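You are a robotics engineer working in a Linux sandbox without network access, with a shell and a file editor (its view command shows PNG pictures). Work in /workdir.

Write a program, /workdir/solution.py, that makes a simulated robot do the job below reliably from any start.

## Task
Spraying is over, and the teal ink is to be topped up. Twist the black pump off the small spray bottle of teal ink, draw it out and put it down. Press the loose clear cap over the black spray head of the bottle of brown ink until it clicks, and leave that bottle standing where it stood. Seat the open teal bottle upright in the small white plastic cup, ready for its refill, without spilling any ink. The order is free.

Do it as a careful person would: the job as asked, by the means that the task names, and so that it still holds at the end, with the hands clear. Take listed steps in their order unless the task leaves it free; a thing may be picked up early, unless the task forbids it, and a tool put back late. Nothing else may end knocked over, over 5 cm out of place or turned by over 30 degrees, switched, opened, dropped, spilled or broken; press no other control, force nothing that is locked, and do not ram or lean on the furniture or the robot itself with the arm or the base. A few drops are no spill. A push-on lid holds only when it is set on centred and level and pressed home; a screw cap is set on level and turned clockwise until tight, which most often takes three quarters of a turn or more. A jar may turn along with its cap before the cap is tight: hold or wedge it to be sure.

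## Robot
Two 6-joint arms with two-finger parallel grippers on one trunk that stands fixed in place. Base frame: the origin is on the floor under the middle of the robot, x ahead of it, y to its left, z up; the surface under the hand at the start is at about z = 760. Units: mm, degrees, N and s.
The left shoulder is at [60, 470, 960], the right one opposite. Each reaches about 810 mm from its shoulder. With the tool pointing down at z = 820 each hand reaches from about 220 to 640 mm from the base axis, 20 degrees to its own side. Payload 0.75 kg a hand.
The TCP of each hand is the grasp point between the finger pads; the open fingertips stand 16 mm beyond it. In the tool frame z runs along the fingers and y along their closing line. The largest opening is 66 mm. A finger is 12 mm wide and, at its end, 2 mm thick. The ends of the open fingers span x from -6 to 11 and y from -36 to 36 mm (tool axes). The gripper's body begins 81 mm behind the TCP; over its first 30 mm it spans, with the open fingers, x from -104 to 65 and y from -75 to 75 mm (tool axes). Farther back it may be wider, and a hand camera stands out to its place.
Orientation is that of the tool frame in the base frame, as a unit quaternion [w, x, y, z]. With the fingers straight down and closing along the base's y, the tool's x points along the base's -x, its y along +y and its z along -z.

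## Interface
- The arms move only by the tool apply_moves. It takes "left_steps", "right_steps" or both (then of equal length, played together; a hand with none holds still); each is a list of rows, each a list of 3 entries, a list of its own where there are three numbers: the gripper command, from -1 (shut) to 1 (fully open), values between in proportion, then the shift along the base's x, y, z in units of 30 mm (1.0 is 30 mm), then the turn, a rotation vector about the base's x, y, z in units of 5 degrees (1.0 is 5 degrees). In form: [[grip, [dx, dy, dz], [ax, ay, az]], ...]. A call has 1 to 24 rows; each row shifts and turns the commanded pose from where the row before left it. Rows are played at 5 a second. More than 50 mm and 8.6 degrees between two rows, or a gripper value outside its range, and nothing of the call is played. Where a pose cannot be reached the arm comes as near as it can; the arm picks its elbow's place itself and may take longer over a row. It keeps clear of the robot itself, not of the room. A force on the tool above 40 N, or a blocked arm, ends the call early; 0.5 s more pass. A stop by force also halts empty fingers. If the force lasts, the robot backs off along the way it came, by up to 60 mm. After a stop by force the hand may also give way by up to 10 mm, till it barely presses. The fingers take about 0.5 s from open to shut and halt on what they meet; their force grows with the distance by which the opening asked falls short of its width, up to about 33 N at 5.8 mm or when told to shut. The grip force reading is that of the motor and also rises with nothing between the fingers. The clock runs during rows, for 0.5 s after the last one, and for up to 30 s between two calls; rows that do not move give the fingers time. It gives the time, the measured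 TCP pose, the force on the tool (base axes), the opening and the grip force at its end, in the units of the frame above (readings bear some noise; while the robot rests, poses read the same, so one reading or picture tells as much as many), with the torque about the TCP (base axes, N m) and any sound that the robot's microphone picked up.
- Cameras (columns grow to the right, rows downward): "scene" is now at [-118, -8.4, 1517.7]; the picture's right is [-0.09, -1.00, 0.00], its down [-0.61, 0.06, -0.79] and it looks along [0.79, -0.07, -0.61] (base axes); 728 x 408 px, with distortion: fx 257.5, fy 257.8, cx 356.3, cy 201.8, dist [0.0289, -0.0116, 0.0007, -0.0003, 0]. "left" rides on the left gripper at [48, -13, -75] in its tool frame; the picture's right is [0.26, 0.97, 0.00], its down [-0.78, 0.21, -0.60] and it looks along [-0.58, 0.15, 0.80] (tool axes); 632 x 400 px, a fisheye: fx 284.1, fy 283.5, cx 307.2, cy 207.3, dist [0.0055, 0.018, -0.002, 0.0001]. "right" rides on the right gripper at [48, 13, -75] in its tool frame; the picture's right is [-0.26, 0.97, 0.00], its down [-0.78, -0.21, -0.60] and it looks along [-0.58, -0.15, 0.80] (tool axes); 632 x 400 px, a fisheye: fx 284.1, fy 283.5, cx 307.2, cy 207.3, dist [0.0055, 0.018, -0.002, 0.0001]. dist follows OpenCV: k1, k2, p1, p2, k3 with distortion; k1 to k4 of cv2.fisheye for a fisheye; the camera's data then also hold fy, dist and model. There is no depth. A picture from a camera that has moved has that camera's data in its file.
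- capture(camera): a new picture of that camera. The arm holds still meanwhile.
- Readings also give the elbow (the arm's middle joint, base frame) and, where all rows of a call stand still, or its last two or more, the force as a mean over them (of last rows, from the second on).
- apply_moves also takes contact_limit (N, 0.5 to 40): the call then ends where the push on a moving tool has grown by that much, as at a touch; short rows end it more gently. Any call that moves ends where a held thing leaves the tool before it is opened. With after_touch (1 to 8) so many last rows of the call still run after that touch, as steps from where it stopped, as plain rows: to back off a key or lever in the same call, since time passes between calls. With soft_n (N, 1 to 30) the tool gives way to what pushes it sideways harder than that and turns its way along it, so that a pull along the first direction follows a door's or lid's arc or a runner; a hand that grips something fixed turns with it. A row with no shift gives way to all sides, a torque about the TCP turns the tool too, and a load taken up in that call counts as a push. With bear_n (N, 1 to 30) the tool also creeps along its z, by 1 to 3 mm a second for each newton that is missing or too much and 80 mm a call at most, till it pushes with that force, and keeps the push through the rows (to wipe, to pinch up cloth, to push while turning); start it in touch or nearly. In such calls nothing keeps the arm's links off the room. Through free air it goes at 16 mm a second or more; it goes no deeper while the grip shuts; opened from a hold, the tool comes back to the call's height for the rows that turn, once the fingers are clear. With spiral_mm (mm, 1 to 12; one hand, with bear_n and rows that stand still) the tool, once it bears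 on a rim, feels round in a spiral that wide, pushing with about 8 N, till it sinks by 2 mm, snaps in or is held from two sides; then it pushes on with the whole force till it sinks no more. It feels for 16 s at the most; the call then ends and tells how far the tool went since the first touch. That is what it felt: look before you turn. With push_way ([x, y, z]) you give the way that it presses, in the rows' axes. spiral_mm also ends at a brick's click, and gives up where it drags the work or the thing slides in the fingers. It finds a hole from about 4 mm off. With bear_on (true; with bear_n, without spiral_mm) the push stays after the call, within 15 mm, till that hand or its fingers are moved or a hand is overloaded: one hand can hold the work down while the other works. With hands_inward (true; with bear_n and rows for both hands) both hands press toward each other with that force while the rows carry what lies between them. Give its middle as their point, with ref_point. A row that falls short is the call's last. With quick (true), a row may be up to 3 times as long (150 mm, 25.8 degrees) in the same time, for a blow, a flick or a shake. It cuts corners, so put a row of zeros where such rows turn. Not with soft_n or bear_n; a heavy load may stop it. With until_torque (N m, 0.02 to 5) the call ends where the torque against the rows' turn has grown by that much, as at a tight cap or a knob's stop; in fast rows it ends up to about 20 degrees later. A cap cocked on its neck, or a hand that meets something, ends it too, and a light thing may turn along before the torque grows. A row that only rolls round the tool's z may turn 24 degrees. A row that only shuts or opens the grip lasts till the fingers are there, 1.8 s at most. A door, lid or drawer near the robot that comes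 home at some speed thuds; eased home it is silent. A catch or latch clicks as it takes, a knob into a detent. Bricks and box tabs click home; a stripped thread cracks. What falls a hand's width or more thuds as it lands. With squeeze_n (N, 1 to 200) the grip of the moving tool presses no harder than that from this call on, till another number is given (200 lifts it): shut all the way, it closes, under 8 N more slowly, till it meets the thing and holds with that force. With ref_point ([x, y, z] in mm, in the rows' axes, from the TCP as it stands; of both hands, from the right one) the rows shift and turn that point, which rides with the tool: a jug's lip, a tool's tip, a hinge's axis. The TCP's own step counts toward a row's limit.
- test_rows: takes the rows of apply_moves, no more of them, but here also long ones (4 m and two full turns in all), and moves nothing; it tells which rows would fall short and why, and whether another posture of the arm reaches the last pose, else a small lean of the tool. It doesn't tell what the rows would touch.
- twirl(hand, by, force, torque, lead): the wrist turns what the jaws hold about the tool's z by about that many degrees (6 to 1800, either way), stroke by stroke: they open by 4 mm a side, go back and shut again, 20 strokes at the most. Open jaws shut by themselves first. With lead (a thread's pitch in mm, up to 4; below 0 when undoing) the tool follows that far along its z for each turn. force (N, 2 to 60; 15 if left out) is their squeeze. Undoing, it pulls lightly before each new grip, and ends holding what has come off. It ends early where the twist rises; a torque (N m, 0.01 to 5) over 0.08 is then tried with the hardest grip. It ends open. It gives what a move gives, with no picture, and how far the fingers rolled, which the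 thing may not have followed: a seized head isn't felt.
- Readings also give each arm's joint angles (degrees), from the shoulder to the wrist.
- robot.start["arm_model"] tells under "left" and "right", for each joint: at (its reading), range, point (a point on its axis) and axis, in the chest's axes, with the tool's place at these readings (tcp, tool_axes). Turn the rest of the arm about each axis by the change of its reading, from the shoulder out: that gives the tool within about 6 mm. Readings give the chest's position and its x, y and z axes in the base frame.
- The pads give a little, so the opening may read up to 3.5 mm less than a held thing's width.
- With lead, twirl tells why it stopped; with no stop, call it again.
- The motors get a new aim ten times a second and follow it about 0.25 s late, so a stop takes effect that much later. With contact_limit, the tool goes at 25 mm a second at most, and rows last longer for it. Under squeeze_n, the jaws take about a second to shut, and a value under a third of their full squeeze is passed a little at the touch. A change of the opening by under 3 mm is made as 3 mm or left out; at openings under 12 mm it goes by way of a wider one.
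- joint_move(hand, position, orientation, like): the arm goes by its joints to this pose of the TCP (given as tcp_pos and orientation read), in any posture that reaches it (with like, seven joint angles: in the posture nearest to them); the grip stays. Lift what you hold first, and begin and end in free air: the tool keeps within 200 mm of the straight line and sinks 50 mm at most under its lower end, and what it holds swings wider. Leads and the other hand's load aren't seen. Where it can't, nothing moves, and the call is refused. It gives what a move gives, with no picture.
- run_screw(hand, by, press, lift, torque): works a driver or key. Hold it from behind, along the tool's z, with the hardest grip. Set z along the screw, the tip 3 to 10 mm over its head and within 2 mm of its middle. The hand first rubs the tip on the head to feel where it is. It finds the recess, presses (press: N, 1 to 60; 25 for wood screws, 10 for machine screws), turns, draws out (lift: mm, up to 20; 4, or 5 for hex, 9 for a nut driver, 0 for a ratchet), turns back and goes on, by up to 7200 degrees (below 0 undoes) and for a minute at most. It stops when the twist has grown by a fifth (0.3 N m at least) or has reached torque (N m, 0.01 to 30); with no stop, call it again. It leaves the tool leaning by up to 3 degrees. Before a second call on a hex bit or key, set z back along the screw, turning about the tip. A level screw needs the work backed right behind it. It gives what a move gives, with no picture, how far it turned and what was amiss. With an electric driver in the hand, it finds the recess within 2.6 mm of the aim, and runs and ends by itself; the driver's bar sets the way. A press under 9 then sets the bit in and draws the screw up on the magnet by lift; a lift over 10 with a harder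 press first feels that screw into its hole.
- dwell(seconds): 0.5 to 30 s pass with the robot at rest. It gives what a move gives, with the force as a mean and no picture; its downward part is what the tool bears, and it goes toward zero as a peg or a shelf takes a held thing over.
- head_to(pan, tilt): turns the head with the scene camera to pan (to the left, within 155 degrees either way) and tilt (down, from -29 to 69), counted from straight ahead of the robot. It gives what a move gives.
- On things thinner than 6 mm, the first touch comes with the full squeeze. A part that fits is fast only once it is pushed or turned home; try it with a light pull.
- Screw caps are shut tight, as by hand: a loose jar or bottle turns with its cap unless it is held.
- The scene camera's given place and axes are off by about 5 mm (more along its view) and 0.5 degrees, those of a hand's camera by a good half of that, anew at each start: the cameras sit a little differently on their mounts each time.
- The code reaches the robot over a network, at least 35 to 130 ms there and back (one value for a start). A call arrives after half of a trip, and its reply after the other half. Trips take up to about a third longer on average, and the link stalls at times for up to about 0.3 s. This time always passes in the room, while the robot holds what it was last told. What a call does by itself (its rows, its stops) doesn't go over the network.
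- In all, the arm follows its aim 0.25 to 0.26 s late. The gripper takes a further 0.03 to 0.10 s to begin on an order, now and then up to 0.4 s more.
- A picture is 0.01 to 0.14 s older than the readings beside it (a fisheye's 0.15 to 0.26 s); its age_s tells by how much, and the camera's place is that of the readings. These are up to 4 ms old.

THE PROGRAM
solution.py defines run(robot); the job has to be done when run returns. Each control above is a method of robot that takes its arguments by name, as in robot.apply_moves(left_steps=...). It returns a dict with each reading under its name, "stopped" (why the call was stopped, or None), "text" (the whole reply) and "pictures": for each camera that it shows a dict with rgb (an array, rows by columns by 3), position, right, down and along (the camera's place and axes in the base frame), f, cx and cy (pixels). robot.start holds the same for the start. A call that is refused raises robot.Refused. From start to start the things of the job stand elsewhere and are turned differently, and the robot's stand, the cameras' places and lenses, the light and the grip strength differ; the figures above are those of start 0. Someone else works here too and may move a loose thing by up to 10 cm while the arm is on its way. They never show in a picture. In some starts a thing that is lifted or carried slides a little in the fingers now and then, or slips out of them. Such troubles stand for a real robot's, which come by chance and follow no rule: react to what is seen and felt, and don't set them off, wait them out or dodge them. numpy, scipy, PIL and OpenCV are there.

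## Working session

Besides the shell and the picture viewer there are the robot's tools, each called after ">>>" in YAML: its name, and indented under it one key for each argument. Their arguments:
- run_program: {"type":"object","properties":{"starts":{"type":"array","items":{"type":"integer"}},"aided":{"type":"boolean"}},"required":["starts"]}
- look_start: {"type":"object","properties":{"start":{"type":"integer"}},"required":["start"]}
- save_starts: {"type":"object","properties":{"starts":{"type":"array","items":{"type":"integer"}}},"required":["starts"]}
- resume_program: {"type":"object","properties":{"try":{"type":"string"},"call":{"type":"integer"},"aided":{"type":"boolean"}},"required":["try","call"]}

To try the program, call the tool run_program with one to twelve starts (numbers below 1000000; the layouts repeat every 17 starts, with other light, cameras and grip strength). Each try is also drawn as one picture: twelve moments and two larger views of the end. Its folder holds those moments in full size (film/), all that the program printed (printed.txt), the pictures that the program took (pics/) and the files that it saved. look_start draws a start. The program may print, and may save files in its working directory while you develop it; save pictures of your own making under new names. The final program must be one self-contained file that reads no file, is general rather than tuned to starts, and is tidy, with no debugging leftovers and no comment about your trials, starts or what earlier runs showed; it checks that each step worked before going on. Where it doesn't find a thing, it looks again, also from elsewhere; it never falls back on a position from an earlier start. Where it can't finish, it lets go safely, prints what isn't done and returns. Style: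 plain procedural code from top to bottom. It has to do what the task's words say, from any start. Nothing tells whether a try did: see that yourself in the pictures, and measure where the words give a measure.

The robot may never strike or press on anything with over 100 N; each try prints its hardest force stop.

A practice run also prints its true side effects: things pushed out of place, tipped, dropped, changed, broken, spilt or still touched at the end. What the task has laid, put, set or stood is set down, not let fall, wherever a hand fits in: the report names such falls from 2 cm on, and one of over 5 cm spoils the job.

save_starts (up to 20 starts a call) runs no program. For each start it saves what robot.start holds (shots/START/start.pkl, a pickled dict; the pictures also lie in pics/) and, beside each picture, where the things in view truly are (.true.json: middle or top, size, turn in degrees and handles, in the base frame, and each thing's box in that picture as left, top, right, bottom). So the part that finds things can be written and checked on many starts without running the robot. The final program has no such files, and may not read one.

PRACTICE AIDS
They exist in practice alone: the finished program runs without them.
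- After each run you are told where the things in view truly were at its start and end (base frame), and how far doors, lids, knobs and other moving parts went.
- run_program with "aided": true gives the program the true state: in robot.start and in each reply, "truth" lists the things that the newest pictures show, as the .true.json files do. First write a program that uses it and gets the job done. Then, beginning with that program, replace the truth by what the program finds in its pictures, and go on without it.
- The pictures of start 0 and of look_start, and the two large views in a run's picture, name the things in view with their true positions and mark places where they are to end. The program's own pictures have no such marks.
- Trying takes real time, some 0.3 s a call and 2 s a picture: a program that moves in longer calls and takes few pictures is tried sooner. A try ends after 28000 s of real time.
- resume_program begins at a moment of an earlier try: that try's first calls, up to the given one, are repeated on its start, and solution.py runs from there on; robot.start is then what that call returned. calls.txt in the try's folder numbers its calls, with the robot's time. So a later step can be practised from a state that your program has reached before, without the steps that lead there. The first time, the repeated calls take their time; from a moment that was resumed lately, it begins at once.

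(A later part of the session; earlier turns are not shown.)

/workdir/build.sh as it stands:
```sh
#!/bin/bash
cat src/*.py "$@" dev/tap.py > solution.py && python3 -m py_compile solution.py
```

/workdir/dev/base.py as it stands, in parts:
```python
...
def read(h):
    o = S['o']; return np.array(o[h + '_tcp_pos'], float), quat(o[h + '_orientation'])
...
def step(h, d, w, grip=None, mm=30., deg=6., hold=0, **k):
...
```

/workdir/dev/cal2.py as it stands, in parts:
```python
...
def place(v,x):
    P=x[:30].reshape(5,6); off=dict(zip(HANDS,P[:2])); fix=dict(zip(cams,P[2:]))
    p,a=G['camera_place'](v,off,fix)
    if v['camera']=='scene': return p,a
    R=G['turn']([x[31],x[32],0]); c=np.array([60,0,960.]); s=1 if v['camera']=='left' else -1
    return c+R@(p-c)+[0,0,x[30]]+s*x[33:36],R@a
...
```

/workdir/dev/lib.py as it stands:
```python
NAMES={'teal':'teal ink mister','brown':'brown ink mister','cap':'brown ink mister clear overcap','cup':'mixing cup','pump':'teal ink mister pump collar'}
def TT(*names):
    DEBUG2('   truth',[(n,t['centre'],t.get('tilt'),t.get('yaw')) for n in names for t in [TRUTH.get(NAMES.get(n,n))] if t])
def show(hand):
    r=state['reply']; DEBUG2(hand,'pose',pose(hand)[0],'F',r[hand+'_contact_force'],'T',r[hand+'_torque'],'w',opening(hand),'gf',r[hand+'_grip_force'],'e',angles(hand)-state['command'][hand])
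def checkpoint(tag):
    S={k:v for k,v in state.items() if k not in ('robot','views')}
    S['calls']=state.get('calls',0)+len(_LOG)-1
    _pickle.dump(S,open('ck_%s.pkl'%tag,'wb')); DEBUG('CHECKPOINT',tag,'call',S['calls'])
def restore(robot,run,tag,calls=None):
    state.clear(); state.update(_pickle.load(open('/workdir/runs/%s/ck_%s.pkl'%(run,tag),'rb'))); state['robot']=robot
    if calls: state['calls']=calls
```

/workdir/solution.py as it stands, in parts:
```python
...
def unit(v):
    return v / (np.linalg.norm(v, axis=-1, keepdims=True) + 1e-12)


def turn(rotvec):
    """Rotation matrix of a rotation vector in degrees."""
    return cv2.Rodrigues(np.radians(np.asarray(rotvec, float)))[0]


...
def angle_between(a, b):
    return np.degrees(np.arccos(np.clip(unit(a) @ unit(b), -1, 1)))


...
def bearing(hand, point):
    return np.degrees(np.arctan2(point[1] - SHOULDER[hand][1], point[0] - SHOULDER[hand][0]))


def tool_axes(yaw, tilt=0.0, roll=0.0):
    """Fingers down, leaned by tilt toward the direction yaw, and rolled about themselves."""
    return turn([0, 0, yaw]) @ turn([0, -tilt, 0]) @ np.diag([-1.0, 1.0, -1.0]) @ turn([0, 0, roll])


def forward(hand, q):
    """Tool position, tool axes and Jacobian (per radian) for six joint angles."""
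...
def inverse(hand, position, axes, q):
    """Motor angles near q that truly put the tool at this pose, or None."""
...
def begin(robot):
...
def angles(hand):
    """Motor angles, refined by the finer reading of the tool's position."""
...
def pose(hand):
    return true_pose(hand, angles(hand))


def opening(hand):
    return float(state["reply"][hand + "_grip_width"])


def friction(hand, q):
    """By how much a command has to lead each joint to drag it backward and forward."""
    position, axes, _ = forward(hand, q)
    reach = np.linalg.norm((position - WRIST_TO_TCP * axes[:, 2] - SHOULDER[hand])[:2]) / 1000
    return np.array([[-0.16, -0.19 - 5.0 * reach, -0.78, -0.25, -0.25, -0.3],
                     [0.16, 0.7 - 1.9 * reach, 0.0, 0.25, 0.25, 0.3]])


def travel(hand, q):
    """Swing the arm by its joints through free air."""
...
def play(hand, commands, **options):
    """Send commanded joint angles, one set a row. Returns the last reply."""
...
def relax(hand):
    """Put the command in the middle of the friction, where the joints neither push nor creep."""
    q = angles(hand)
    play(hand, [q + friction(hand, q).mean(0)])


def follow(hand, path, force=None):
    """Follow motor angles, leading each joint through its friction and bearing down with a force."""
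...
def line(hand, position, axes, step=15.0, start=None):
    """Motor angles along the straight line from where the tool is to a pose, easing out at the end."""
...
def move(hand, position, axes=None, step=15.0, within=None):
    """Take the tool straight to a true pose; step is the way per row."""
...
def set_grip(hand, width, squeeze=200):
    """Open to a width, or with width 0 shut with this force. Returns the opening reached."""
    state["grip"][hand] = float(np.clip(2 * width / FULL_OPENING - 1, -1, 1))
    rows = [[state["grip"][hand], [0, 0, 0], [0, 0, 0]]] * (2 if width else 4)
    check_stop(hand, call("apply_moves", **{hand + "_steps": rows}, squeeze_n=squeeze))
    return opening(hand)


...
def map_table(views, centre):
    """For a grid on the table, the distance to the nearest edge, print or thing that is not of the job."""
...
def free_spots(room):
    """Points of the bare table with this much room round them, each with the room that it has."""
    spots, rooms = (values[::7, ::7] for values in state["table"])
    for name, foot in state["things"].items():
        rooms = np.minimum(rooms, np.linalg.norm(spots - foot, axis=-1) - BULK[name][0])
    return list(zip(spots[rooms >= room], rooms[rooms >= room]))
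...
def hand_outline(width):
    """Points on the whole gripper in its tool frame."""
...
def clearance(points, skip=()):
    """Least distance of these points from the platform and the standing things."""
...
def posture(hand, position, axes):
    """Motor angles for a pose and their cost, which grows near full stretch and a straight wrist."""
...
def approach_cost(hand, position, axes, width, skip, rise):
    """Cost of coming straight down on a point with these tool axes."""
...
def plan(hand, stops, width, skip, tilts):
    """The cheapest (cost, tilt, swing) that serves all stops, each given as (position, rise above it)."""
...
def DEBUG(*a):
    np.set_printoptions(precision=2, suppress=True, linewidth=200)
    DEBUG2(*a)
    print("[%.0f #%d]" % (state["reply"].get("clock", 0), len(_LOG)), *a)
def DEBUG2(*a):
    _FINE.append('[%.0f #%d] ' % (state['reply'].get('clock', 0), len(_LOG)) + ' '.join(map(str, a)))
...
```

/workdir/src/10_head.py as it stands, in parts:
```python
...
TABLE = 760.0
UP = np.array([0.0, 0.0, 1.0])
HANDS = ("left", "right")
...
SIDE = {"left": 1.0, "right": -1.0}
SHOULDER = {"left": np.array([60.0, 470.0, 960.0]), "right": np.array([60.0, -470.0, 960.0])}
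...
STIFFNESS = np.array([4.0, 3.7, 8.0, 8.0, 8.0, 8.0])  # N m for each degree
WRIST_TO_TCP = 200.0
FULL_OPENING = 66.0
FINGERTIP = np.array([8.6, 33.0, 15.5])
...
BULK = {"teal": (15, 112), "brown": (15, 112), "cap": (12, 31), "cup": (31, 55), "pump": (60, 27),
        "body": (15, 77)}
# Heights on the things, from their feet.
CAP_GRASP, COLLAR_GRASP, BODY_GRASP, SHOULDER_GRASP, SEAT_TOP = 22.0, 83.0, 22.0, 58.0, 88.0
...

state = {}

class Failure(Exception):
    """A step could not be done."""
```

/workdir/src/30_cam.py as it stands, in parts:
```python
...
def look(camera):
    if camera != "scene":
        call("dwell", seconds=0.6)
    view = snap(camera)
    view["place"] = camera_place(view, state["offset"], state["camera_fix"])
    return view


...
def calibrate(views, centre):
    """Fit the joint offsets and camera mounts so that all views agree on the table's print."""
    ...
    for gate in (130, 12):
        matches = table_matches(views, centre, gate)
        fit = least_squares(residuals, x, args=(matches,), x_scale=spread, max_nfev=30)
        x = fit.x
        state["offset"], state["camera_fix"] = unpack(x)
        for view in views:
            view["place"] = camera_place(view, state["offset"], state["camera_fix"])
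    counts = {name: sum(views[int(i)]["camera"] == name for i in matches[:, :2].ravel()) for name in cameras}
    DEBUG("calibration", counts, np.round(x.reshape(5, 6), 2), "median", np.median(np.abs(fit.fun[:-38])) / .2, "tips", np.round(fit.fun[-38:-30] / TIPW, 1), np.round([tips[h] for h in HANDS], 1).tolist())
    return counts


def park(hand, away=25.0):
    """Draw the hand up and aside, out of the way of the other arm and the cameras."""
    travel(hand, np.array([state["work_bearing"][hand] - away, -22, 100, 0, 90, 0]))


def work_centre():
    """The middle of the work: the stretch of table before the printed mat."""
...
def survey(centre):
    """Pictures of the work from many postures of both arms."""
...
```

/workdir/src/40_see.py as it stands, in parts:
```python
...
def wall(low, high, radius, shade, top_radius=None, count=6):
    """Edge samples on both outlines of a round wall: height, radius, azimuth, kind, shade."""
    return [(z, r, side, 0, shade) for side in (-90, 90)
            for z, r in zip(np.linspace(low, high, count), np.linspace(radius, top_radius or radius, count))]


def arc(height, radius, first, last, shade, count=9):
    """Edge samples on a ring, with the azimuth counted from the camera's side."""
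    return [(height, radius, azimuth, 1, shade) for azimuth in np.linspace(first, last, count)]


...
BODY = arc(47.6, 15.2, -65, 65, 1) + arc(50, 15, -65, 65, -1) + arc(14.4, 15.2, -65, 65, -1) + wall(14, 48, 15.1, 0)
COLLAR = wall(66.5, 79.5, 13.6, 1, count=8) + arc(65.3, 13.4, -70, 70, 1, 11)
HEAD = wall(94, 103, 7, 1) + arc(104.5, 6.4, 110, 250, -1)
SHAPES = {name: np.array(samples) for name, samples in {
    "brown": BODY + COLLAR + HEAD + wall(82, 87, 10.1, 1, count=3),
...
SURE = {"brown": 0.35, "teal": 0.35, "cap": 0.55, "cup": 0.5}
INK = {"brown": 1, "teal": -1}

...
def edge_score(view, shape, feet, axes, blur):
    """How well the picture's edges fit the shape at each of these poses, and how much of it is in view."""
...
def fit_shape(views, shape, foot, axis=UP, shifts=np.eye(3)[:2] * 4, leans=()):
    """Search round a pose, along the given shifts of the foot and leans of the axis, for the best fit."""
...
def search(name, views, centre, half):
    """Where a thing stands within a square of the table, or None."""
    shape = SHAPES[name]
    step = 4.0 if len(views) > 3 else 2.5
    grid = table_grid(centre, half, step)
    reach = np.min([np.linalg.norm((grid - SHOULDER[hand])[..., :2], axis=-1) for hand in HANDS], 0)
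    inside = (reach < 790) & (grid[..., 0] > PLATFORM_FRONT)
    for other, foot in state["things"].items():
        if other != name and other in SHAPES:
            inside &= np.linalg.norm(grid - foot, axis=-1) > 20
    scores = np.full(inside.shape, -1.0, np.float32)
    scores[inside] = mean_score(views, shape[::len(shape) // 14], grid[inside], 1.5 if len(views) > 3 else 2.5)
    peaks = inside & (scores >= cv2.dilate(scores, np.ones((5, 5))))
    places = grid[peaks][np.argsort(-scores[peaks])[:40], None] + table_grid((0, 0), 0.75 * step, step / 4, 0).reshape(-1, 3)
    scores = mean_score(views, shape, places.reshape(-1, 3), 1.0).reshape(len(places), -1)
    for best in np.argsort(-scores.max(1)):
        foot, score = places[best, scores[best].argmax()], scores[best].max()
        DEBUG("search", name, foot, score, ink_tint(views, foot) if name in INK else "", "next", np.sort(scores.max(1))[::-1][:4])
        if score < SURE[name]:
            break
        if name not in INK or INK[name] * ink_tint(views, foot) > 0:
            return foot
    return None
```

```bash
cd /workdir; python3 - <<'EOF'
p='src/40_see.py'; s=open(p).read()
old=s[s.index('SHAPES = {'):s.index('INK = {')]
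new='''LABEL_FROM_ABOVE = arc(14.4, 15.2, -50, 50, -1, 7) + arc(47.6, 15.2, -50, 50, 1, 7)
PUMP_FROM_ABOVE = (arc(65.3, 13.4, -50, 50, 1, 11) + arc(81, 12, -50, 50, -1, 11)
                   + arc(104.5, 6.8, 100, 260, -1, 11) + arc(111.5, 10.9, 130, 230, 0, 7))
SHAPES = {name: np.array(samples) for name, samples in {
    "brown": BODY + COLLAR + HEAD + wall(82, 87, 10.1, 1, count=3),
    "teal": BODY + COLLAR + HEAD + wall(84, 110, 11.3, 0, count=4) + arc(111.5, 10.7, 110, 250, 0, 6),
    "body": BODY + arc(11, 15, -65, 65, 0),
    "cap": wall(2, 29, 11.4, 0, count=12) + arc(0, 11.1, -75, 75, 0, 10) + arc(30.6, 11.1, 0, 345, 0, 24),
    "cup": wall(6, 52, 23.9, 0, 31.3, 8) + arc(55.8, 31.1, 0, 348, 0, 30) + arc(0.5, 23.2, -60, 60, 0, 6),
    "held cap": arc(0, 11.4, -65, 65, 0, 18) + arc(0, 10.6, 130, 230, 0, 6) + arc(31, 11.2, -50, 50, 0, 8)
    + arc(31, 11.3, 115, 245, 0, 18),
    "held teal": LABEL_FROM_ABOVE + PUMP_FROM_ABOVE,
    "held pump": PUMP_FROM_ABOVE,
}.items()}
# Scores that a thing has to reach in a search from afar, and in one close picture.
SURE = {"brown": 0.35, "teal": 0.35, "body": 0.35, "cap": 0.55, "cup": 0.5}
SURE_CLOSE = {"brown": 0.6, "teal": 0.6, "body": 0.55, "cap": 0.85, "cup": 0.9}
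'''
s=s.replace(old,new).replace('INK = {"brown": 1, "teal": -1}','INK = {"brown": 1, "teal": -1, "body": -1}')
s=s.replace('''    step = 4.0 if len(views) > 3 else 2.5
''','''    step = 4.0 if half > 200 else 2.5
''').replace('grid[inside], 1.5 if len(views) > 3 else 2.5)','grid[inside], 1.5)')
s=s.replace('        DEBUG("search"','        DEBUG2("search"')
open(p,'w').write(s)
p='src/30_cam.py'; s=open(p).read()
s=s.replace('    DEBUG("calibration"','    DEBUG2("calibration"')
s=s.replace('''    return counts
''','''    if min(counts[hand] for hand in HANDS) < 200:
        raise Failure("the cameras see too little of the table's print")
''')
open(p,'w').write(s)
EOF
cat > src/55_moves.py <<'EOF'
# ---------------------------------------------------------------- moving among the things

def high_point(hand, position, axes):
    """A pose that the arm can take well above this one, drawn in toward the shoulder if need be."""
    inward = unit((SHOULDER[hand] - position) * [1, 1, 0])
    height = max(position[2], TABLE + (220 if hand in state["held"] else 195))
    options = []
    for way in range(0, 200, 20):
        point = np.r_[(position + way * inward)[:2], height]
        q, cost = posture(hand, point, axes)
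        options.append((cost + way / 8, way, point, q))
    cost, _, point, q = min(options)
    if q is None:
        raise Failure("the %s hand cannot get above %s" % (hand, np.round(position)))
    return point, q


def rise(hand):
    position, axes = pose(hand)
    if position[2] < TABLE + 190:
        point = high_point(hand, position, axes)[0]
        if position[2] < TABLE + 130 and np.linalg.norm((point - position)[:2]) > 10:
            move(hand, np.r_[position[:2], TABLE + 140], axes, step=30)
        move(hand, point, axes, step=30)


def reach_over(hand, position, axes):
    """Bring the hand over the things and down to a pose."""
    rise(hand)
    point, q = high_point(hand, position, axes)
    travel(hand, q)
    if position[2] < TABLE + 130 and np.linalg.norm((point - position)[:2]) > 10:
        move(hand, np.r_[position[:2], TABLE + 140], axes, step=30)
    move(hand, position, axes, step=30)


def clear_away(hand):
    rise(hand)
    park(hand)


def heading(hand, point, swing):
    """The level direction in which a hand faces at a point."""
    yaw = np.radians(bearing(hand, point) + swing)
    return np.array([np.cos(yaw), np.sin(yaw), 0.0])


def stance(hand, point, grip):
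    """Tool axes at a point for a grip, which is a tilt and a swing."""
    return tool_axes(bearing(hand, point) + grip[1], grip[0])


def facing(hand):
    return unit(np.cross(pose(hand)[1][:, 1], UP))


# ---------------------------------------------------------------- finding the things again

def look_over(hand, centre):
    """Pictures of the table round a point, from five places above it, with the hand leaning as it does."""
    rise(hand)
    way = heading(hand, centre, 0)
    axes = turn(np.degrees(np.cross(facing(hand), way))) @ pose(hand)[1]
    views = []
    for ahead, aside in ((-20, 0), (-80, 70), (-80, -70), (20, -70), (20, 70)):
        point = centre + ahead * way + aside * np.cross(UP, way) - 190 * axes[:, 2]
        move(hand, high_point(hand, point, axes)[0], axes, step=25)
        views.append(look(hand))
    return views


def seek(hand, name, around):
    """Search for a thing round a point, and then farther off."""
    for shift in ((0, 0, 0), (0, 170, 0), (0, -170, 0), (-120, 0, 0), (120, 0, 0)):
        centre = around * [1, 1, 0] + TABLE * UP + shift
        if 280 < np.linalg.norm((centre - SHOULDER[hand])[:2]) < 800:
            foot = search(name, look_over(hand, centre), centre, 160)
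            if foot is not None:
                DEBUG("found again", name, foot); TT(name)
                state["things"][name] = foot
                return
    raise Failure("the %s is nowhere to be seen" % name)


def locate(hand, name):
    """Measure a standing thing from where the hand is, and return the view. If it has gone, seek it."""
    last = state["things"][name]
    view = look(hand)
    foot, _, score = fit_shape([view], SHAPES[name], last)
    DEBUG2("locate", name, foot, foot - last, round(score, 2)); TT(name)
    if score < SURE_CLOSE[name] * (0.7 if np.linalg.norm(foot - last) < 3 else 1.0):
        seek(hand, name, last)
        raise Failure("the %s was not where it had been seen" % name)
    state["things"][name] = foot
    return view


EOF
cat > src/60_take.py <<'EOF'
# ---------------------------------------------------------------- taking and putting

def holds(hand):
    """The name of what a hand holds, or None."""
    if hand in state["held"] and opening(hand) < 14:
        held = state["held"].pop(hand)
        print("The %s has slipped out of the %s hand." % (held["name"], hand))
        state["things"][held["name"]] = pose(hand)[0] * [1, 1, 0] + TABLE * UP
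    return state["held"][hand]["name"] if hand in state["held"] else None


def held_place(hand):
    """Foot and axis of what a hand holds."""
    position, axes = pose(hand)
    return position + axes @ state["held"][hand]["foot"], unit(axes @ state["held"][hand]["axis"])


def holding_pose(hand, foot, way, axis=UP):
    """The tool's pose that gives the held thing this foot and axis, with the hand facing this way."""
    held = state["held"][hand]
    own = unit(held["axis"])
    side = unit(np.cross(axis, way))
    axes = np.column_stack([np.cross(side, axis), side, axis]) @ np.array([np.cross([0, 1, 0], own), [0, 1, 0], own])
    return foot - axes @ held["foot"], axes


def carry(hand, foot, way=None, axis=UP, step=15.0, within=None):
    move(hand, *holding_pose(hand, foot, facing(hand) if way is None else way, axis), step, within)


def look_at_held(hand, view=None):
    """Measure how the held thing has slid or turned between the fingers. Returns how far it has sunk."""
    view = view or look(hand)
    name = holds(hand)
    if name is None:
        raise Failure("the %s hand is empty" % hand)
    shape = SHAPES.get("held " + name, SHAPES["body"])
    if name != "body":
        view = {key: view[key] for key in ("picture", "rgb", "place")} | {"mask": np.ones_like(view["grey"])}
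    held, (position, axes), (foot, axis) = state["held"][hand], pose(hand), held_place(hand)
    slides = np.arange(-18 if name == "cap" else -30, 2.1, 0.5)
    scores = edge_score(view, shape, foot + np.outer(slides, axis), axis, 1.5)[0]
    slide = slides[np.argmax(scores + 0.25 * (np.abs(slides) <= 2))]
    found, found_axis = foot + (slide if abs(slide) > 2 else 0) * axis, axis
    score = scores.max()
    if name != "cap":
        across = np.cross(axes[:, 1], axis)
        pivot = np.radians(1.0) * np.r_[np.cross(axes[:, 1], found - position), across]
        *fit, score = fit_shape([view], shape, found, axis, [1.5 * axis, 0.7 * across], [pivot])
        if score > 0.8:
            found, found_axis = fit
    DEBUG2("held", name, "slid %.1f across %.1f turned %.1f" % ((found - foot) @ axis, (found - foot) @ np.cross(axes[:, 1], axis), angle_between(axis, found_axis)), round(score, 2), slide, found, opening(hand)); TT(name)
    held.update(foot=axes.T @ (found - position), axis=axes.T @ found_axis, sunk=held["sunk"] + (foot - found) @ axis)
    return held["sunk"]


def clamp(hand, name, foot, squeeze=25, axis=UP):
    """Shut the fingers on a thing and note how it lies in them."""
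    reached = set_grip(hand, 0, squeeze)
    show(hand)
    if abs(reached - WIDTH[name]) > 4:
        set_grip(hand, GRASP_OPENING)
        raise Failure("the %s hand has shut to %.0f mm, not on the %s" % (hand, reached, name))
    position, axes = pose(hand)
    state["held"][hand] = {"name": name, "foot": axes.T @ (foot - position) * [1, 0, 1],
                           "axis": axes.T @ axis * [1, 0, 1], "sunk": 0.0}
    state["things"].pop(name, None)


def let_go(hand, width):
    relax(hand)
    state["held"].pop(hand, None)
    set_grip(hand, width)


def withdraw(hand, top):
    """Go straight up till the fingertips are above this height."""
    position, axes = pose(hand)
    move(hand, np.r_[position[:2], max(position[2], top + 24)], axes, step=10)


def hover(hand, grasp, axes):
    """Bring the open hand to where its camera shows the place of a grasp well."""
    point = grasp - (60 + angle_between(axes[:, 2], -UP)) * axes[:, 2]
    set_grip(hand, GRASP_OPENING)
    reach_over(hand, np.r_[point[:2], max(point[2], TABLE + 140)], axes)


def take(hand, name, grip):
    """Grasp a standing thing from above."""
    things, above = state["things"], GRASP[name] * UP
    axes = stance(hand, things[name], grip)
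    if np.linalg.norm(things[name] + above - pose(hand)[0]) > 35:
        hover(hand, things[name] + above, axes)
    locate(hand, name)
    move(hand, things[name] + above, axes, step=10, within=1.0)
    locate(hand, name)
    if np.linalg.norm(things[name] + above - pose(hand)[0]) > 1.5:
        move(hand, things[name] + above, axes, within=0.8)
    clamp(hand, name, things[name])


def put_down(hand, foot, width):
    """Stand the held thing on what is under it at this place, and open to a width."""
    way = facing(hand)
    if np.linalg.norm(held_place(hand)[0] - foot) > 14:
        carry(hand, foot + 8 * UP, way, step=10, within=1.0)
    follow(hand, line(hand, *holding_pose(hand, foot - 2.5 * UP, way), 3), force=1.5)
    show(hand)
    name = holds(hand)
    let_go(hand, width)
    if name:
        state["things"][name] = foot


def pick_up(hand, name, grip):
    """Take a standing thing and lift it a little; if it slips, set it down and take it afresh."""
    for _ in range(4):
        take(hand, name, grip)
        foot = held_place(hand)[0]
        carry(hand, foot + 12 * UP, step=6)
        if look_at_held(hand) < 7:
            return
        print("The %s has slid in the fingers; taking it afresh." % name)
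        put_down(hand, foot, GRASP_OPENING)
    raise Failure("the %s keeps slipping" % name)


def carry_over(hand, foot, way):
    """Carry the held thing upright over the other things, till it hangs above this place."""
    start = held_place(hand)[0]
    height = max(start[2], foot[2], TABLE + 25)
    if clearance(np.linspace(np.r_[start[:2], height], np.r_[foot[:2], height], 20)) < 35:
        height = max(height, TABLE + 135)
    if start[2] < height - 2:
        carry(hand, np.r_[start[:2], height])
        look_at_held(hand)
    carry(hand, np.r_[foot[:2], height], way)
    look_at_held(hand)


def stand_on(hand, spot, way):
    """Stand the held thing on a spot of the table and check that it stands."""
    name = holds(hand)
    carry_over(hand, spot, way)
    put_down(hand, spot, GRASP_OPENING)
    withdraw(hand, TABLE + BULK[name][1])
    locate(hand, name)


def stand_aside(hand):
    """Stand the held thing on a free spot near by."""
    foot = held_place(hand)[0]
    spots = sorted((np.linalg.norm(spot - foot) / 10 + max(0, 70 - room), tuple(spot)) for spot, room in free_spots(30))
    for _, spot in spots:
        spot = np.array(spot)
        way = heading(hand, spot, 0)
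        if approach_cost(hand, *holding_pose(hand, spot, way), GRASP_OPENING, (), 130) < 25:
            return stand_on(hand, spot, way)
    raise Failure("there is no free spot for the %s" % holds(hand))


def free_hands():
    """Get both hands empty and out of the way."""
    leave_meeting()
    for hand in sorted(HANDS, key=lambda hand: pose(hand)[0][2]):
        if holds(hand):
            stand_aside(hand)
        if pose(hand)[0][2] < TABLE + 190:
            set_grip(hand, max(opening(hand), 36))
        clear_away(hand)


EOF
cat > src/70_job.py <<'EOF'
# ---------------------------------------------------------------- the cap

def side_view(hand, name, swing):
    """A close picture of a standing thing from well aside of the way the hand will face."""
    foot = state["things"][name]
    options = []
    for tilt, aside in itertools.product((25, 35, 45, 55), (70, -70, 50, -50, 35, -35, 20, -20)):
        axes = stance(hand, foot, (tilt, swing + aside))
        point = foot + BULK[name][1] * UP - 62 * axes[:, 2]
        cost = approach_cost(hand, point, axes, FULL_OPENING, (), 30) - abs(aside) / 2
        options.append((cost, len(options), point, axes))
    set_grip(hand, FULL_OPENING)
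    reach_over(hand, *min(options)[2:])
    return locate(hand, name)


def set_cap_on(hand, grip):
    """Hook the near side of the cap's rim over the pump's seat and let the cap down on it."""
    things = state["things"]
    aside = side_view(hand, "brown", grip[1])
    pick_up(hand, "cap", grip)
    way = heading(hand, things["brown"], grip[1])
    carry_over(hand, things["brown"] + 125 * UP, way)
    for height, within in ((125, None), (112, 0.8)):
        carry(hand, things["brown"] + height * UP, way, within=within)
        view = locate(hand, "brown")
        things["brown"] = fit_shape([view, aside], SHAPES["brown"], things["brown"], shifts=2 * np.eye(3))[0]
        DEBUG2("both", things["brown"])
    carry(hand, things["brown"] + 110 * UP, way, within=0.8)
    carry(hand, things["brown"] + 97 * UP, way, step=5)
    look_at_held(hand)
    seat, leaning = things["brown"] + SEAT_TOP * UP, unit(UP - np.tan(np.radians(5)) * way)
    carry(hand, seat + 4 * UP - 1.0 * way, way, leaning, step=4, within=0.7)
    look(hand); TT("cap", "brown")
    for ahead, deep in ((-1.0, 0.5), (-0.2, 1.5), (0.6, 2.5), (1.4, 3.5)):
        follow(hand, line(hand, *holding_pose(hand, seat + ahead * way - deep * UP, way, leaning), 1.5), force=3)
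        look(hand); DEBUG("sweep", held_place(hand)[0] - seat); TT("cap", "brown")
        if held_place(hand)[0][2] < seat[2] - 3.5:
            break
    let_go(hand, 36)
    state["cap loose"] = hand, grip
    withdraw(hand, things["brown"][2] + 119)


def press_cap(hand):
    """Press on the cap's top with the shut fingertips, harder and harder, till it snaps home."""
    top = state["things"]["brown"] + 115 * UP
    axes = pose(hand)[1]
    tip = axes @ (FINGERTIP * [1, 0, 1])
    look(hand); TT("cap", "brown")
    set_grip(hand, 0, 10)
    move(hand, top + 7 * UP - tip, axes, step=5, within=1.0)
    state["heard"] = ""
    follow(hand, line(hand, top - tip, axes, 3), force=2)
    for force in (8, 13, 18, 23, 28, 32):
        if "snap" in state["heard"]:
            break
        q = inverse(hand, np.r_[(top - tip)[:2], pose(hand)[0][2]], axes, angles(hand))
        follow(hand, [q, q], force); DEBUG("press", force, pose(hand)[0] + tip - top, state["reply"][hand + "_contact_force"])
    relax(hand)
    withdraw(hand, top[2] + 10)
    set_grip(hand, FULL_OPENING)
    if "snap" not in state["heard"]:
        raise Failure("the cap has not clicked")
    del state["cap loose"]
    locate(hand, "brown"); TT("cap")


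def take_cap_back(hand, grip):
    """Lift a cap that has not gone home off the bottle and stand it on the table."""
    things, above = state["things"], (SEAT_TOP + GRASP["cap"]) * UP
    axes = stance(hand, things["brown"], grip)
    hover(hand, things["brown"] + above, axes)
    locate(hand, "brown")
    move(hand, things["brown"] + above, axes, step=8, within=1.0)
    clamp(hand, "cap", things["brown"] + SEAT_TOP * UP)
    del state["cap loose"]
    carry(hand, things["brown"] + 135 * UP, step=5)
    stand_aside(hand)


def cap_brown_bottle():
    things = state["things"]
    free_hands()
    if "cap loose" in state:
        take_cap_back(*state["cap loose"])
        free_hands()
    if "cap" in things:
        stops = [(things["cap"] + GRASP["cap"] * UP, 120), (things["brown"] + (SEAT_TOP + GRASP["cap"]) * UP, 30)]
        cost, *grip, hand = min(plan(hand, stops, GRASP_OPENING, ("cap", "brown"), range(0, 56, 5)) + (hand,) for hand in HANDS)
        DEBUG("plan", cost, grip, hand)
        set_cap_on(hand, grip)
        press_cap(hand)


EOF
cat > src/80_teal.py <<'EOF'
# ---------------------------------------------------------------- the teal bottle

def upright_plan(foot):
    """Cost and grip for the left hand to take the teal bottle with its fingers straight down."""
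    return plan("left", [(foot + GRASP["teal"] * UP, 60)], GRASP_OPENING, ("teal",), [0])


def bring_near():
    """Stand the teal bottle where the left hand can take it from straight above."""
    foot, above = state["things"]["teal"], GRASP["teal"] * UP
    spots = [(np.linalg.norm(spot - foot) / 20 + max(0, 80 - room) / 3, tuple(spot)) for spot, room in free_spots(35)
             if 300 < np.linalg.norm((spot - SHOULDER["left"])[:2]) < 540]
    options = []
    for cost, spot in sorted(spots)[:12]:
        spot = np.array(spot)
        cost += 2 * upright_plan(spot)[0]
        for hand in HANDS:
            extra, *grip = plan(hand, [(foot + above, 30), (spot + above, 30)], GRASP_OPENING, ("teal",), range(0, 51, 10))
            options.append((cost + extra, len(options), hand, grip, spot))
    if not options:
        raise Failure("there is no free spot for the teal bottle")
    cost, _, hand, grip, spot = min(options)
    DEBUG("relay", cost, hand, grip, spot)
    pick_up(hand, "teal", grip)
    stand_on(hand, spot, heading(hand, spot, grip[1]))
    clear_away(hand)


def meeting_place():
    """Where the two hands can hold the bottle together: its foot, and the right hand's axes."""
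    options = []
    for foot in itertools.product((300, 340, 380), (60, 100, 140), (910, 940, 1000)):
        foot = np.array(foot, float)
        axes, upright = tool_axes(bearing("right", foot) + 25, 90, 180), stance("left", foot, (0, 0))
        cost = sum(posture("left", foot + (GRASP["teal"] + rise) * UP, upright)[1] for rise in (0, DRAW))
        for back in (0, 70):
            point = foot + SIDE_GRASP * UP - back * axes[:, 2]
            gap = clearance(point + hand_outline(FULL_OPENING) @ axes.T)
            cost += posture("right", point, axes)[1] + max(0, 30 - gap) ** 2 / 8
        options.append((cost, len(options), foot, axes))
    DEBUG2("meeting", min(options)[:3])
    return min(options)[2:]


def leave_meeting():
    """Open the right hand and draw it back from the place where the hands meet."""
    if "meeting" in state:
        foot, axes = state["meeting"]
        let_go("right", FULL_OPENING)
        move("right", foot + SIDE_GRASP * UP - 70 * axes[:, 2], axes, step=10)
        move("right", foot + (SIDE_GRASP + 60) * UP - 110 * axes[:, 2], axes)
        del state["meeting"]
        park("right")


def hold_between():
    """Lift the teal bottle by its collar with the left hand and take its body with the right."""
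    free_hands()
    if upright_plan(state["things"]["teal"])[0] > 12:
        bring_near()
    pick_up("left", "teal", upright_plan(state["things"]["teal"])[1:])
    foot, axes = meeting_place()
    carry_over("left", foot, heading("left", foot, 0))
    carry("left", foot, heading("left", foot, 0), within=1.5)
    look_at_held("left")
    foot, axis = held_place("left")
    set_grip("right", FULL_OPENING)
    travel("right", posture("right", foot + (SIDE_GRASP + 60) * UP - 110 * axes[:, 2], axes)[0])
    state["meeting"], views = (foot, axes), []
    for back, spread in ((70, 5), (35, 2), (0, 1)):
        move("right", foot + SIDE_GRASP * axis - back * axes[:, 2], axes, step=12, within=2.0 if back else 0.8)
        views.append(look("right"))
        lean = np.radians(1.5) * np.r_[-30 * axes[:, 1], axes[:, 1]]
        old = foot
        foot, axis, score = fit_shape(views[-2:], SHAPES["body"], foot, axis, spread * np.eye(3), [lean])
        DEBUG2("right sees", foot, foot - old, axis, score)
        if score < SURE_CLOSE["body"]:
            raise Failure("the right hand does not see the teal bottle")
        axes = turn(np.degrees(np.cross(axes[:, 0], axis) @ axes[:, 2]) * axes[:, 2]) @ axes
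    clamp("right", "body", foot, axis=axis)
    look_at_held("right")
    (left_foot, left_axis), (foot, axis) = held_place("left"), held_place("right")
    state["between arms"] = left_foot - foot + GRASP["teal"] * (left_axis - axis)
    DEBUG("gap", state["between arms"])


def offered():
    """Foot and axis of the bottle in the right hand, as the left arm has to aim at it."""
    foot, axis = held_place("right")
    return foot + state["between arms"], axis


def roll(hand, goal, pull=None):
    """Turn the last joint alone; with a pull, the hand draws upward with that force meanwhile."""
    q = angles(hand)
    back, ahead = friction(hand, q)
    command = q + (back + ahead) / 2
    if pull is not None:
        command[1] = q[1] + back[1]
        command += forward(hand, q)[2][2] / 1000 * pull / STIFFNESS
    play(hand, [np.r_[command[:5], angle] for angle in np.linspace(q[5], goal, int(abs(goal - q[5]) / 8) + 3)[1:]])


def undo_stroke():
    """Take the collar afresh and turn it two thirds of a turn. Returns how far a light pull then lifts it."""
    look_at_held("right")
    let_go("left", 38)
    foot, axis = offered()
    if np.linalg.norm(foot + GRASP["teal"] * axis - pose("left")[0]) > 4:
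        move("left", foot + GRASP["teal"] * axis, step=8, within=1.0)
    roll("left", -120)
    clamp("left", "teal", foot, axis=axis)
    apart = pose("left")[0][2] - pose("right")[0][2]
    roll("left", 120, 2)
    roll("left", 120, 6)
    DEBUG("stroke", pose("left")[0][2] - pose("right")[0][2] - apart); TT("teal", "pump"); show("left"); show("right")
    return pose("left")[0][2] - pose("right")[0][2] - apart


def twist_off():
    """Undo the collar stroke by stroke, till a light pull lifts it, and draw the pump out."""
    if holds("left") != "pump":
        if not any(undo_stroke() > 8 for _ in range(4)):
            set_grip("right", 0)
            raise Failure("the pump has not come loose")
        state["held"]["left"]["name"] = "pump"
    foot = offered()[0]
    for _ in range(3):
        missing = foot[2] + DRAW - held_place("left")[0][2]
        if missing > 8:
            move("left", pose("left")[0] + missing * UP, step=6)
            look_at_held("left")
    look_at_held("right"); TT("teal", "pump")


def beside(point, axes):
    """A pose of the left hand, swung round its shoulder to the side away from the right hand."""
    swing = turn([0, 0, 20])
    return SHOULDER["left"] + swing @ (point - SHOULDER["left"]), swing @ axes


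def pump_spot(height):
    """A free spot for the pump, and the tool's pose there, that the left arm reaches clear of the right."""
    position, axes = pose("right")
    others = np.vstack([position + hand_outline(30) @ axes.T, position + 20 * axes[:, 2]])
    options = []
    for (spot, room), swing in itertools.product(free_spots(40), (0, 30, -30, 60, -60, 90, -90)):
        axes = stance("left", spot, (50, swing))
        point = spot - 25 * heading("left", spot, swing) + 21 * UP
        wrist = point - WRIST_TO_TCP * axes[:, 2]
        if bearing("left", wrist) > bearing("left", position) + 15 and np.linalg.norm(wrist - SHOULDER["left"]) < 590:
            points = point + hand_outline(45) @ axes.T
            apart = np.linalg.norm((points[:, None] - others)[..., :2], axis=-1).min()
            cost = max(0, 85 - room) / 2 + max(0, 100 - apart) ** 2 / 60 + abs(swing) / 15
            if apart > 40:
                options.append((cost, len(options), spot, point, axes))
    best = (np.inf,)
    for cost, *option in sorted(options):
        if cost < best[0]:
            best = min(best, (cost + approach_cost("left", *option[2:], 45, (), height - TABLE - 21), *option))
    if best[0] == np.inf:
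        raise Failure("there is no free spot for the pump")
    DEBUG("pump spot", best[0], len(options), best[2], best[4][:, 2])
    return best[2:]


def lay_pump_down():
    """Lean the pump over, set the end of its tube on the table and lower the collar after it."""
    if holds("left"):
        height = offered()[0][2] + 160
        spot, point, axes = pump_spot(height)
        position = pose("left")[0]
        if position[2] < height:
            move("left", np.r_[position[:2], height])
        elif np.linalg.norm((position - offered()[0])[:2]) < 60:
            move("left", *beside(*pose("left")))
        travel("left", posture("left", np.r_[point[:2], height], axes)[0])
        move("left", point + 60 * UP, axes)
        move("left", point + (30 + 0.6 * look_at_held("left")) * UP, axes, step=8)
        set_grip("left", 0, 8)
        move("left", point, axes, step=4); show("left")
        let_go("left", 45)
        state["things"]["pump"] = spot
    move("left", np.r_[pose("left")[0][:2], offered()[0][2] + 160])
    look("left"); TT("pump")


def cup_plan(stops=()):
    """Cost and grip for the left hand to stand the open bottle in the cup."""
    stops = [(state["things"]["cup"] + (CUP_FLOOR + GRASP["body"]) * UP, 90), *stops]
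    return plan("left", stops, 38, ("cup", "body"), range(0, 36, 5))


def take_over():
    """Pass the open bottle from the right hand to the left, which takes it by its shoulder."""
    if holds("right"):
        look_at_held("right")
        foot, axis = offered()
        grasp = foot + GRASP["body"] * axis
        axes = turn(np.degrees(np.cross(UP, axis))) @ stance("left", grasp, (cup_plan()[1], 0))
        let_go("left", GRASP_OPENING)
        if np.linalg.norm((pose("left")[0] - grasp)[:2]) > 30:
            travel("left", posture("left", *beside(grasp + 90 * UP, axes))[0])
        move("left", grasp + 80 * UP, axes)
        move("left", grasp + 25 * UP, axes, step=8, within=1.5)
        move("left", grasp, axes, step=8, within=0.8)
        clamp("left", "body", foot, axis=axis)
    leave_meeting()
    look_at_held("left"); TT("teal")


def seat_in_cup():
    """Stand the open bottle in the cup; if the grip does not suit the cup's place, by way of the table."""
    things = state["things"]
    if holds("left"):
        ways = [heading("left", things["cup"], swing) for swing in (0, 20, -20, 40, -40, 60, -60, 90, -90)]
        costs = [approach_cost("left", *holding_pose("left", things["cup"] + CUP_FLOOR * UP, way), 38, ("cup",), 90)
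                 for way in ways]
        DEBUG2("cup costs", np.array(costs))
        if min(costs) > 40:
            stand_aside("left")
        way = ways[np.argmin(costs + 0.3 * np.arange(len(ways)))]
    if not holds("left") and "body" in things:
        grip = cup_plan([(things["body"] + GRASP["body"] * UP, 60)])[1:]
        pick_up("left", "body", grip)
        way = heading("left", things["cup"], grip[1])
    if holds("left"):
        carry_over("left", things["cup"] + 80 * UP, way)
        for height, within in ((80, 1.5), (40, 1.0)):
            carry("left", things["cup"] + height * UP, way, step=10, within=within)
            look_at_held("left", locate("left", "cup"))
        put_down("left", things["cup"] + CUP_FLOOR * UP, 37)
        things.pop("body", None)
        withdraw("left", TABLE + 85)
        set_grip("left", FULL_OPENING)
    view = locate("left", "cup")
    foot, _, score = fit_shape([view], SHAPES["body"], things["cup"] + CUP_FLOOR * UP)
    DEBUG("seated", foot - things["cup"], score); TT("teal", "cup")
    if score < 0.45 or np.linalg.norm(foot - things["cup"]) > 12:
        raise Failure("the teal bottle is not seen standing in the cup")


EOF
cat > src/90_run.py <<'EOF'
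# ---------------------------------------------------------------- the job

def look_round():
    """Calibrate the arms and cameras, find the things and map the free table."""
    centre, mat = work_centre()
    views = survey(centre)
    calibrate(views, (centre + mat) / 2)
    names = ("brown", "teal", "cup", "cap")
    for name in names:
        foot = search(name, views[1:], centre, 420)
        if foot is not None:
            state["things"][name] = foot
    for name in names:
        if name not in state["things"]:
            hand = min(HANDS, key=lambda hand: np.linalg.norm(centre - SHOULDER[hand]) - 100 * SIDE[hand])
            reach_over(hand, centre + 220 * UP, stance(hand, centre, (15, 0)))
            seek(hand, name, centre)
            clear_away(hand)
    map_table(views[1:], centre)


STEPS = [(look_round, "finding the things"),
         (cap_brown_bottle, "capping the brown bottle"),
         (hold_between, "taking hold of the teal bottle"),
         (twist_off, "twisting the pump off"),
         (lay_pump_down, "laying the pump down"),
         (take_over, "passing the open bottle to the left hand"),
         (seat_in_cup, "seating the teal bottle in the cup")]


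def attempt(step, tries):
    """Do a step, and again after a mishap. Returns whether it worked."""
    for _ in range(tries):
        try:
            step()
            return True
        except (Failure, state["robot"].Refused) as trouble:
            print("Trouble: %s." % trouble); DEBUG2("TROUBLE", trouble); TT("teal", "brown", "cap", "cup", "pump")
    return False


def run(robot, first=0):
    if not first: begin(robot)
    done = first
    while done < len(STEPS) and attempt(STEPS[done][0], 5):
        done += 1
        checkpoint(str(done))
    if holds("right") == "body":
        attempt(take_over, 2)
    if holds("right") != "body" and "work_bearing" in state:
        attempt(free_hands, 2)
    if done < len(STEPS):
        print("Not done: %s." % ", ".join(words for _, words in STEPS[done:]))
    else:
        print("The job is done.")
EOF
python3 - <<'EOF'
p='/workdir/src/10_head.py'; s=open(p).read()
old=s[s.index('# Heights on the things'):s.index('state = {}')]
s=s.replace(old,'''# Height of the grasp from above on each thing, and its width there. "body" is the open teal bottle.
GRASP = {"cap": 22.0, "teal": 83.0, "body": 58.0}
WIDTH = {"cap": 23.0, "teal": 26.5, "body": 27.5}
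SIDE_GRASP, SEAT_TOP, CUP_FLOOR = 22.0, 88.0, 4.0
GRASP_OPENING, DRAW = 52.0, 95.0

''')
open(p,'w').write(s)
p='/workdir/dev/lib.py'; s=open(p).read()
s=s.replace("DEBUG('CHECKPOINT'","DEBUG2('CHECKPOINT'").replace("'pump':'teal ink mister pump collar'","'pump':'teal ink mister pump collar','body':'teal ink mister'")
open(p,'w').write(s)
EOF
./build.sh dev/lib.py; python3 -m pyflakes solution.py 2>/dev/null | head
```

```text
(no output)
```

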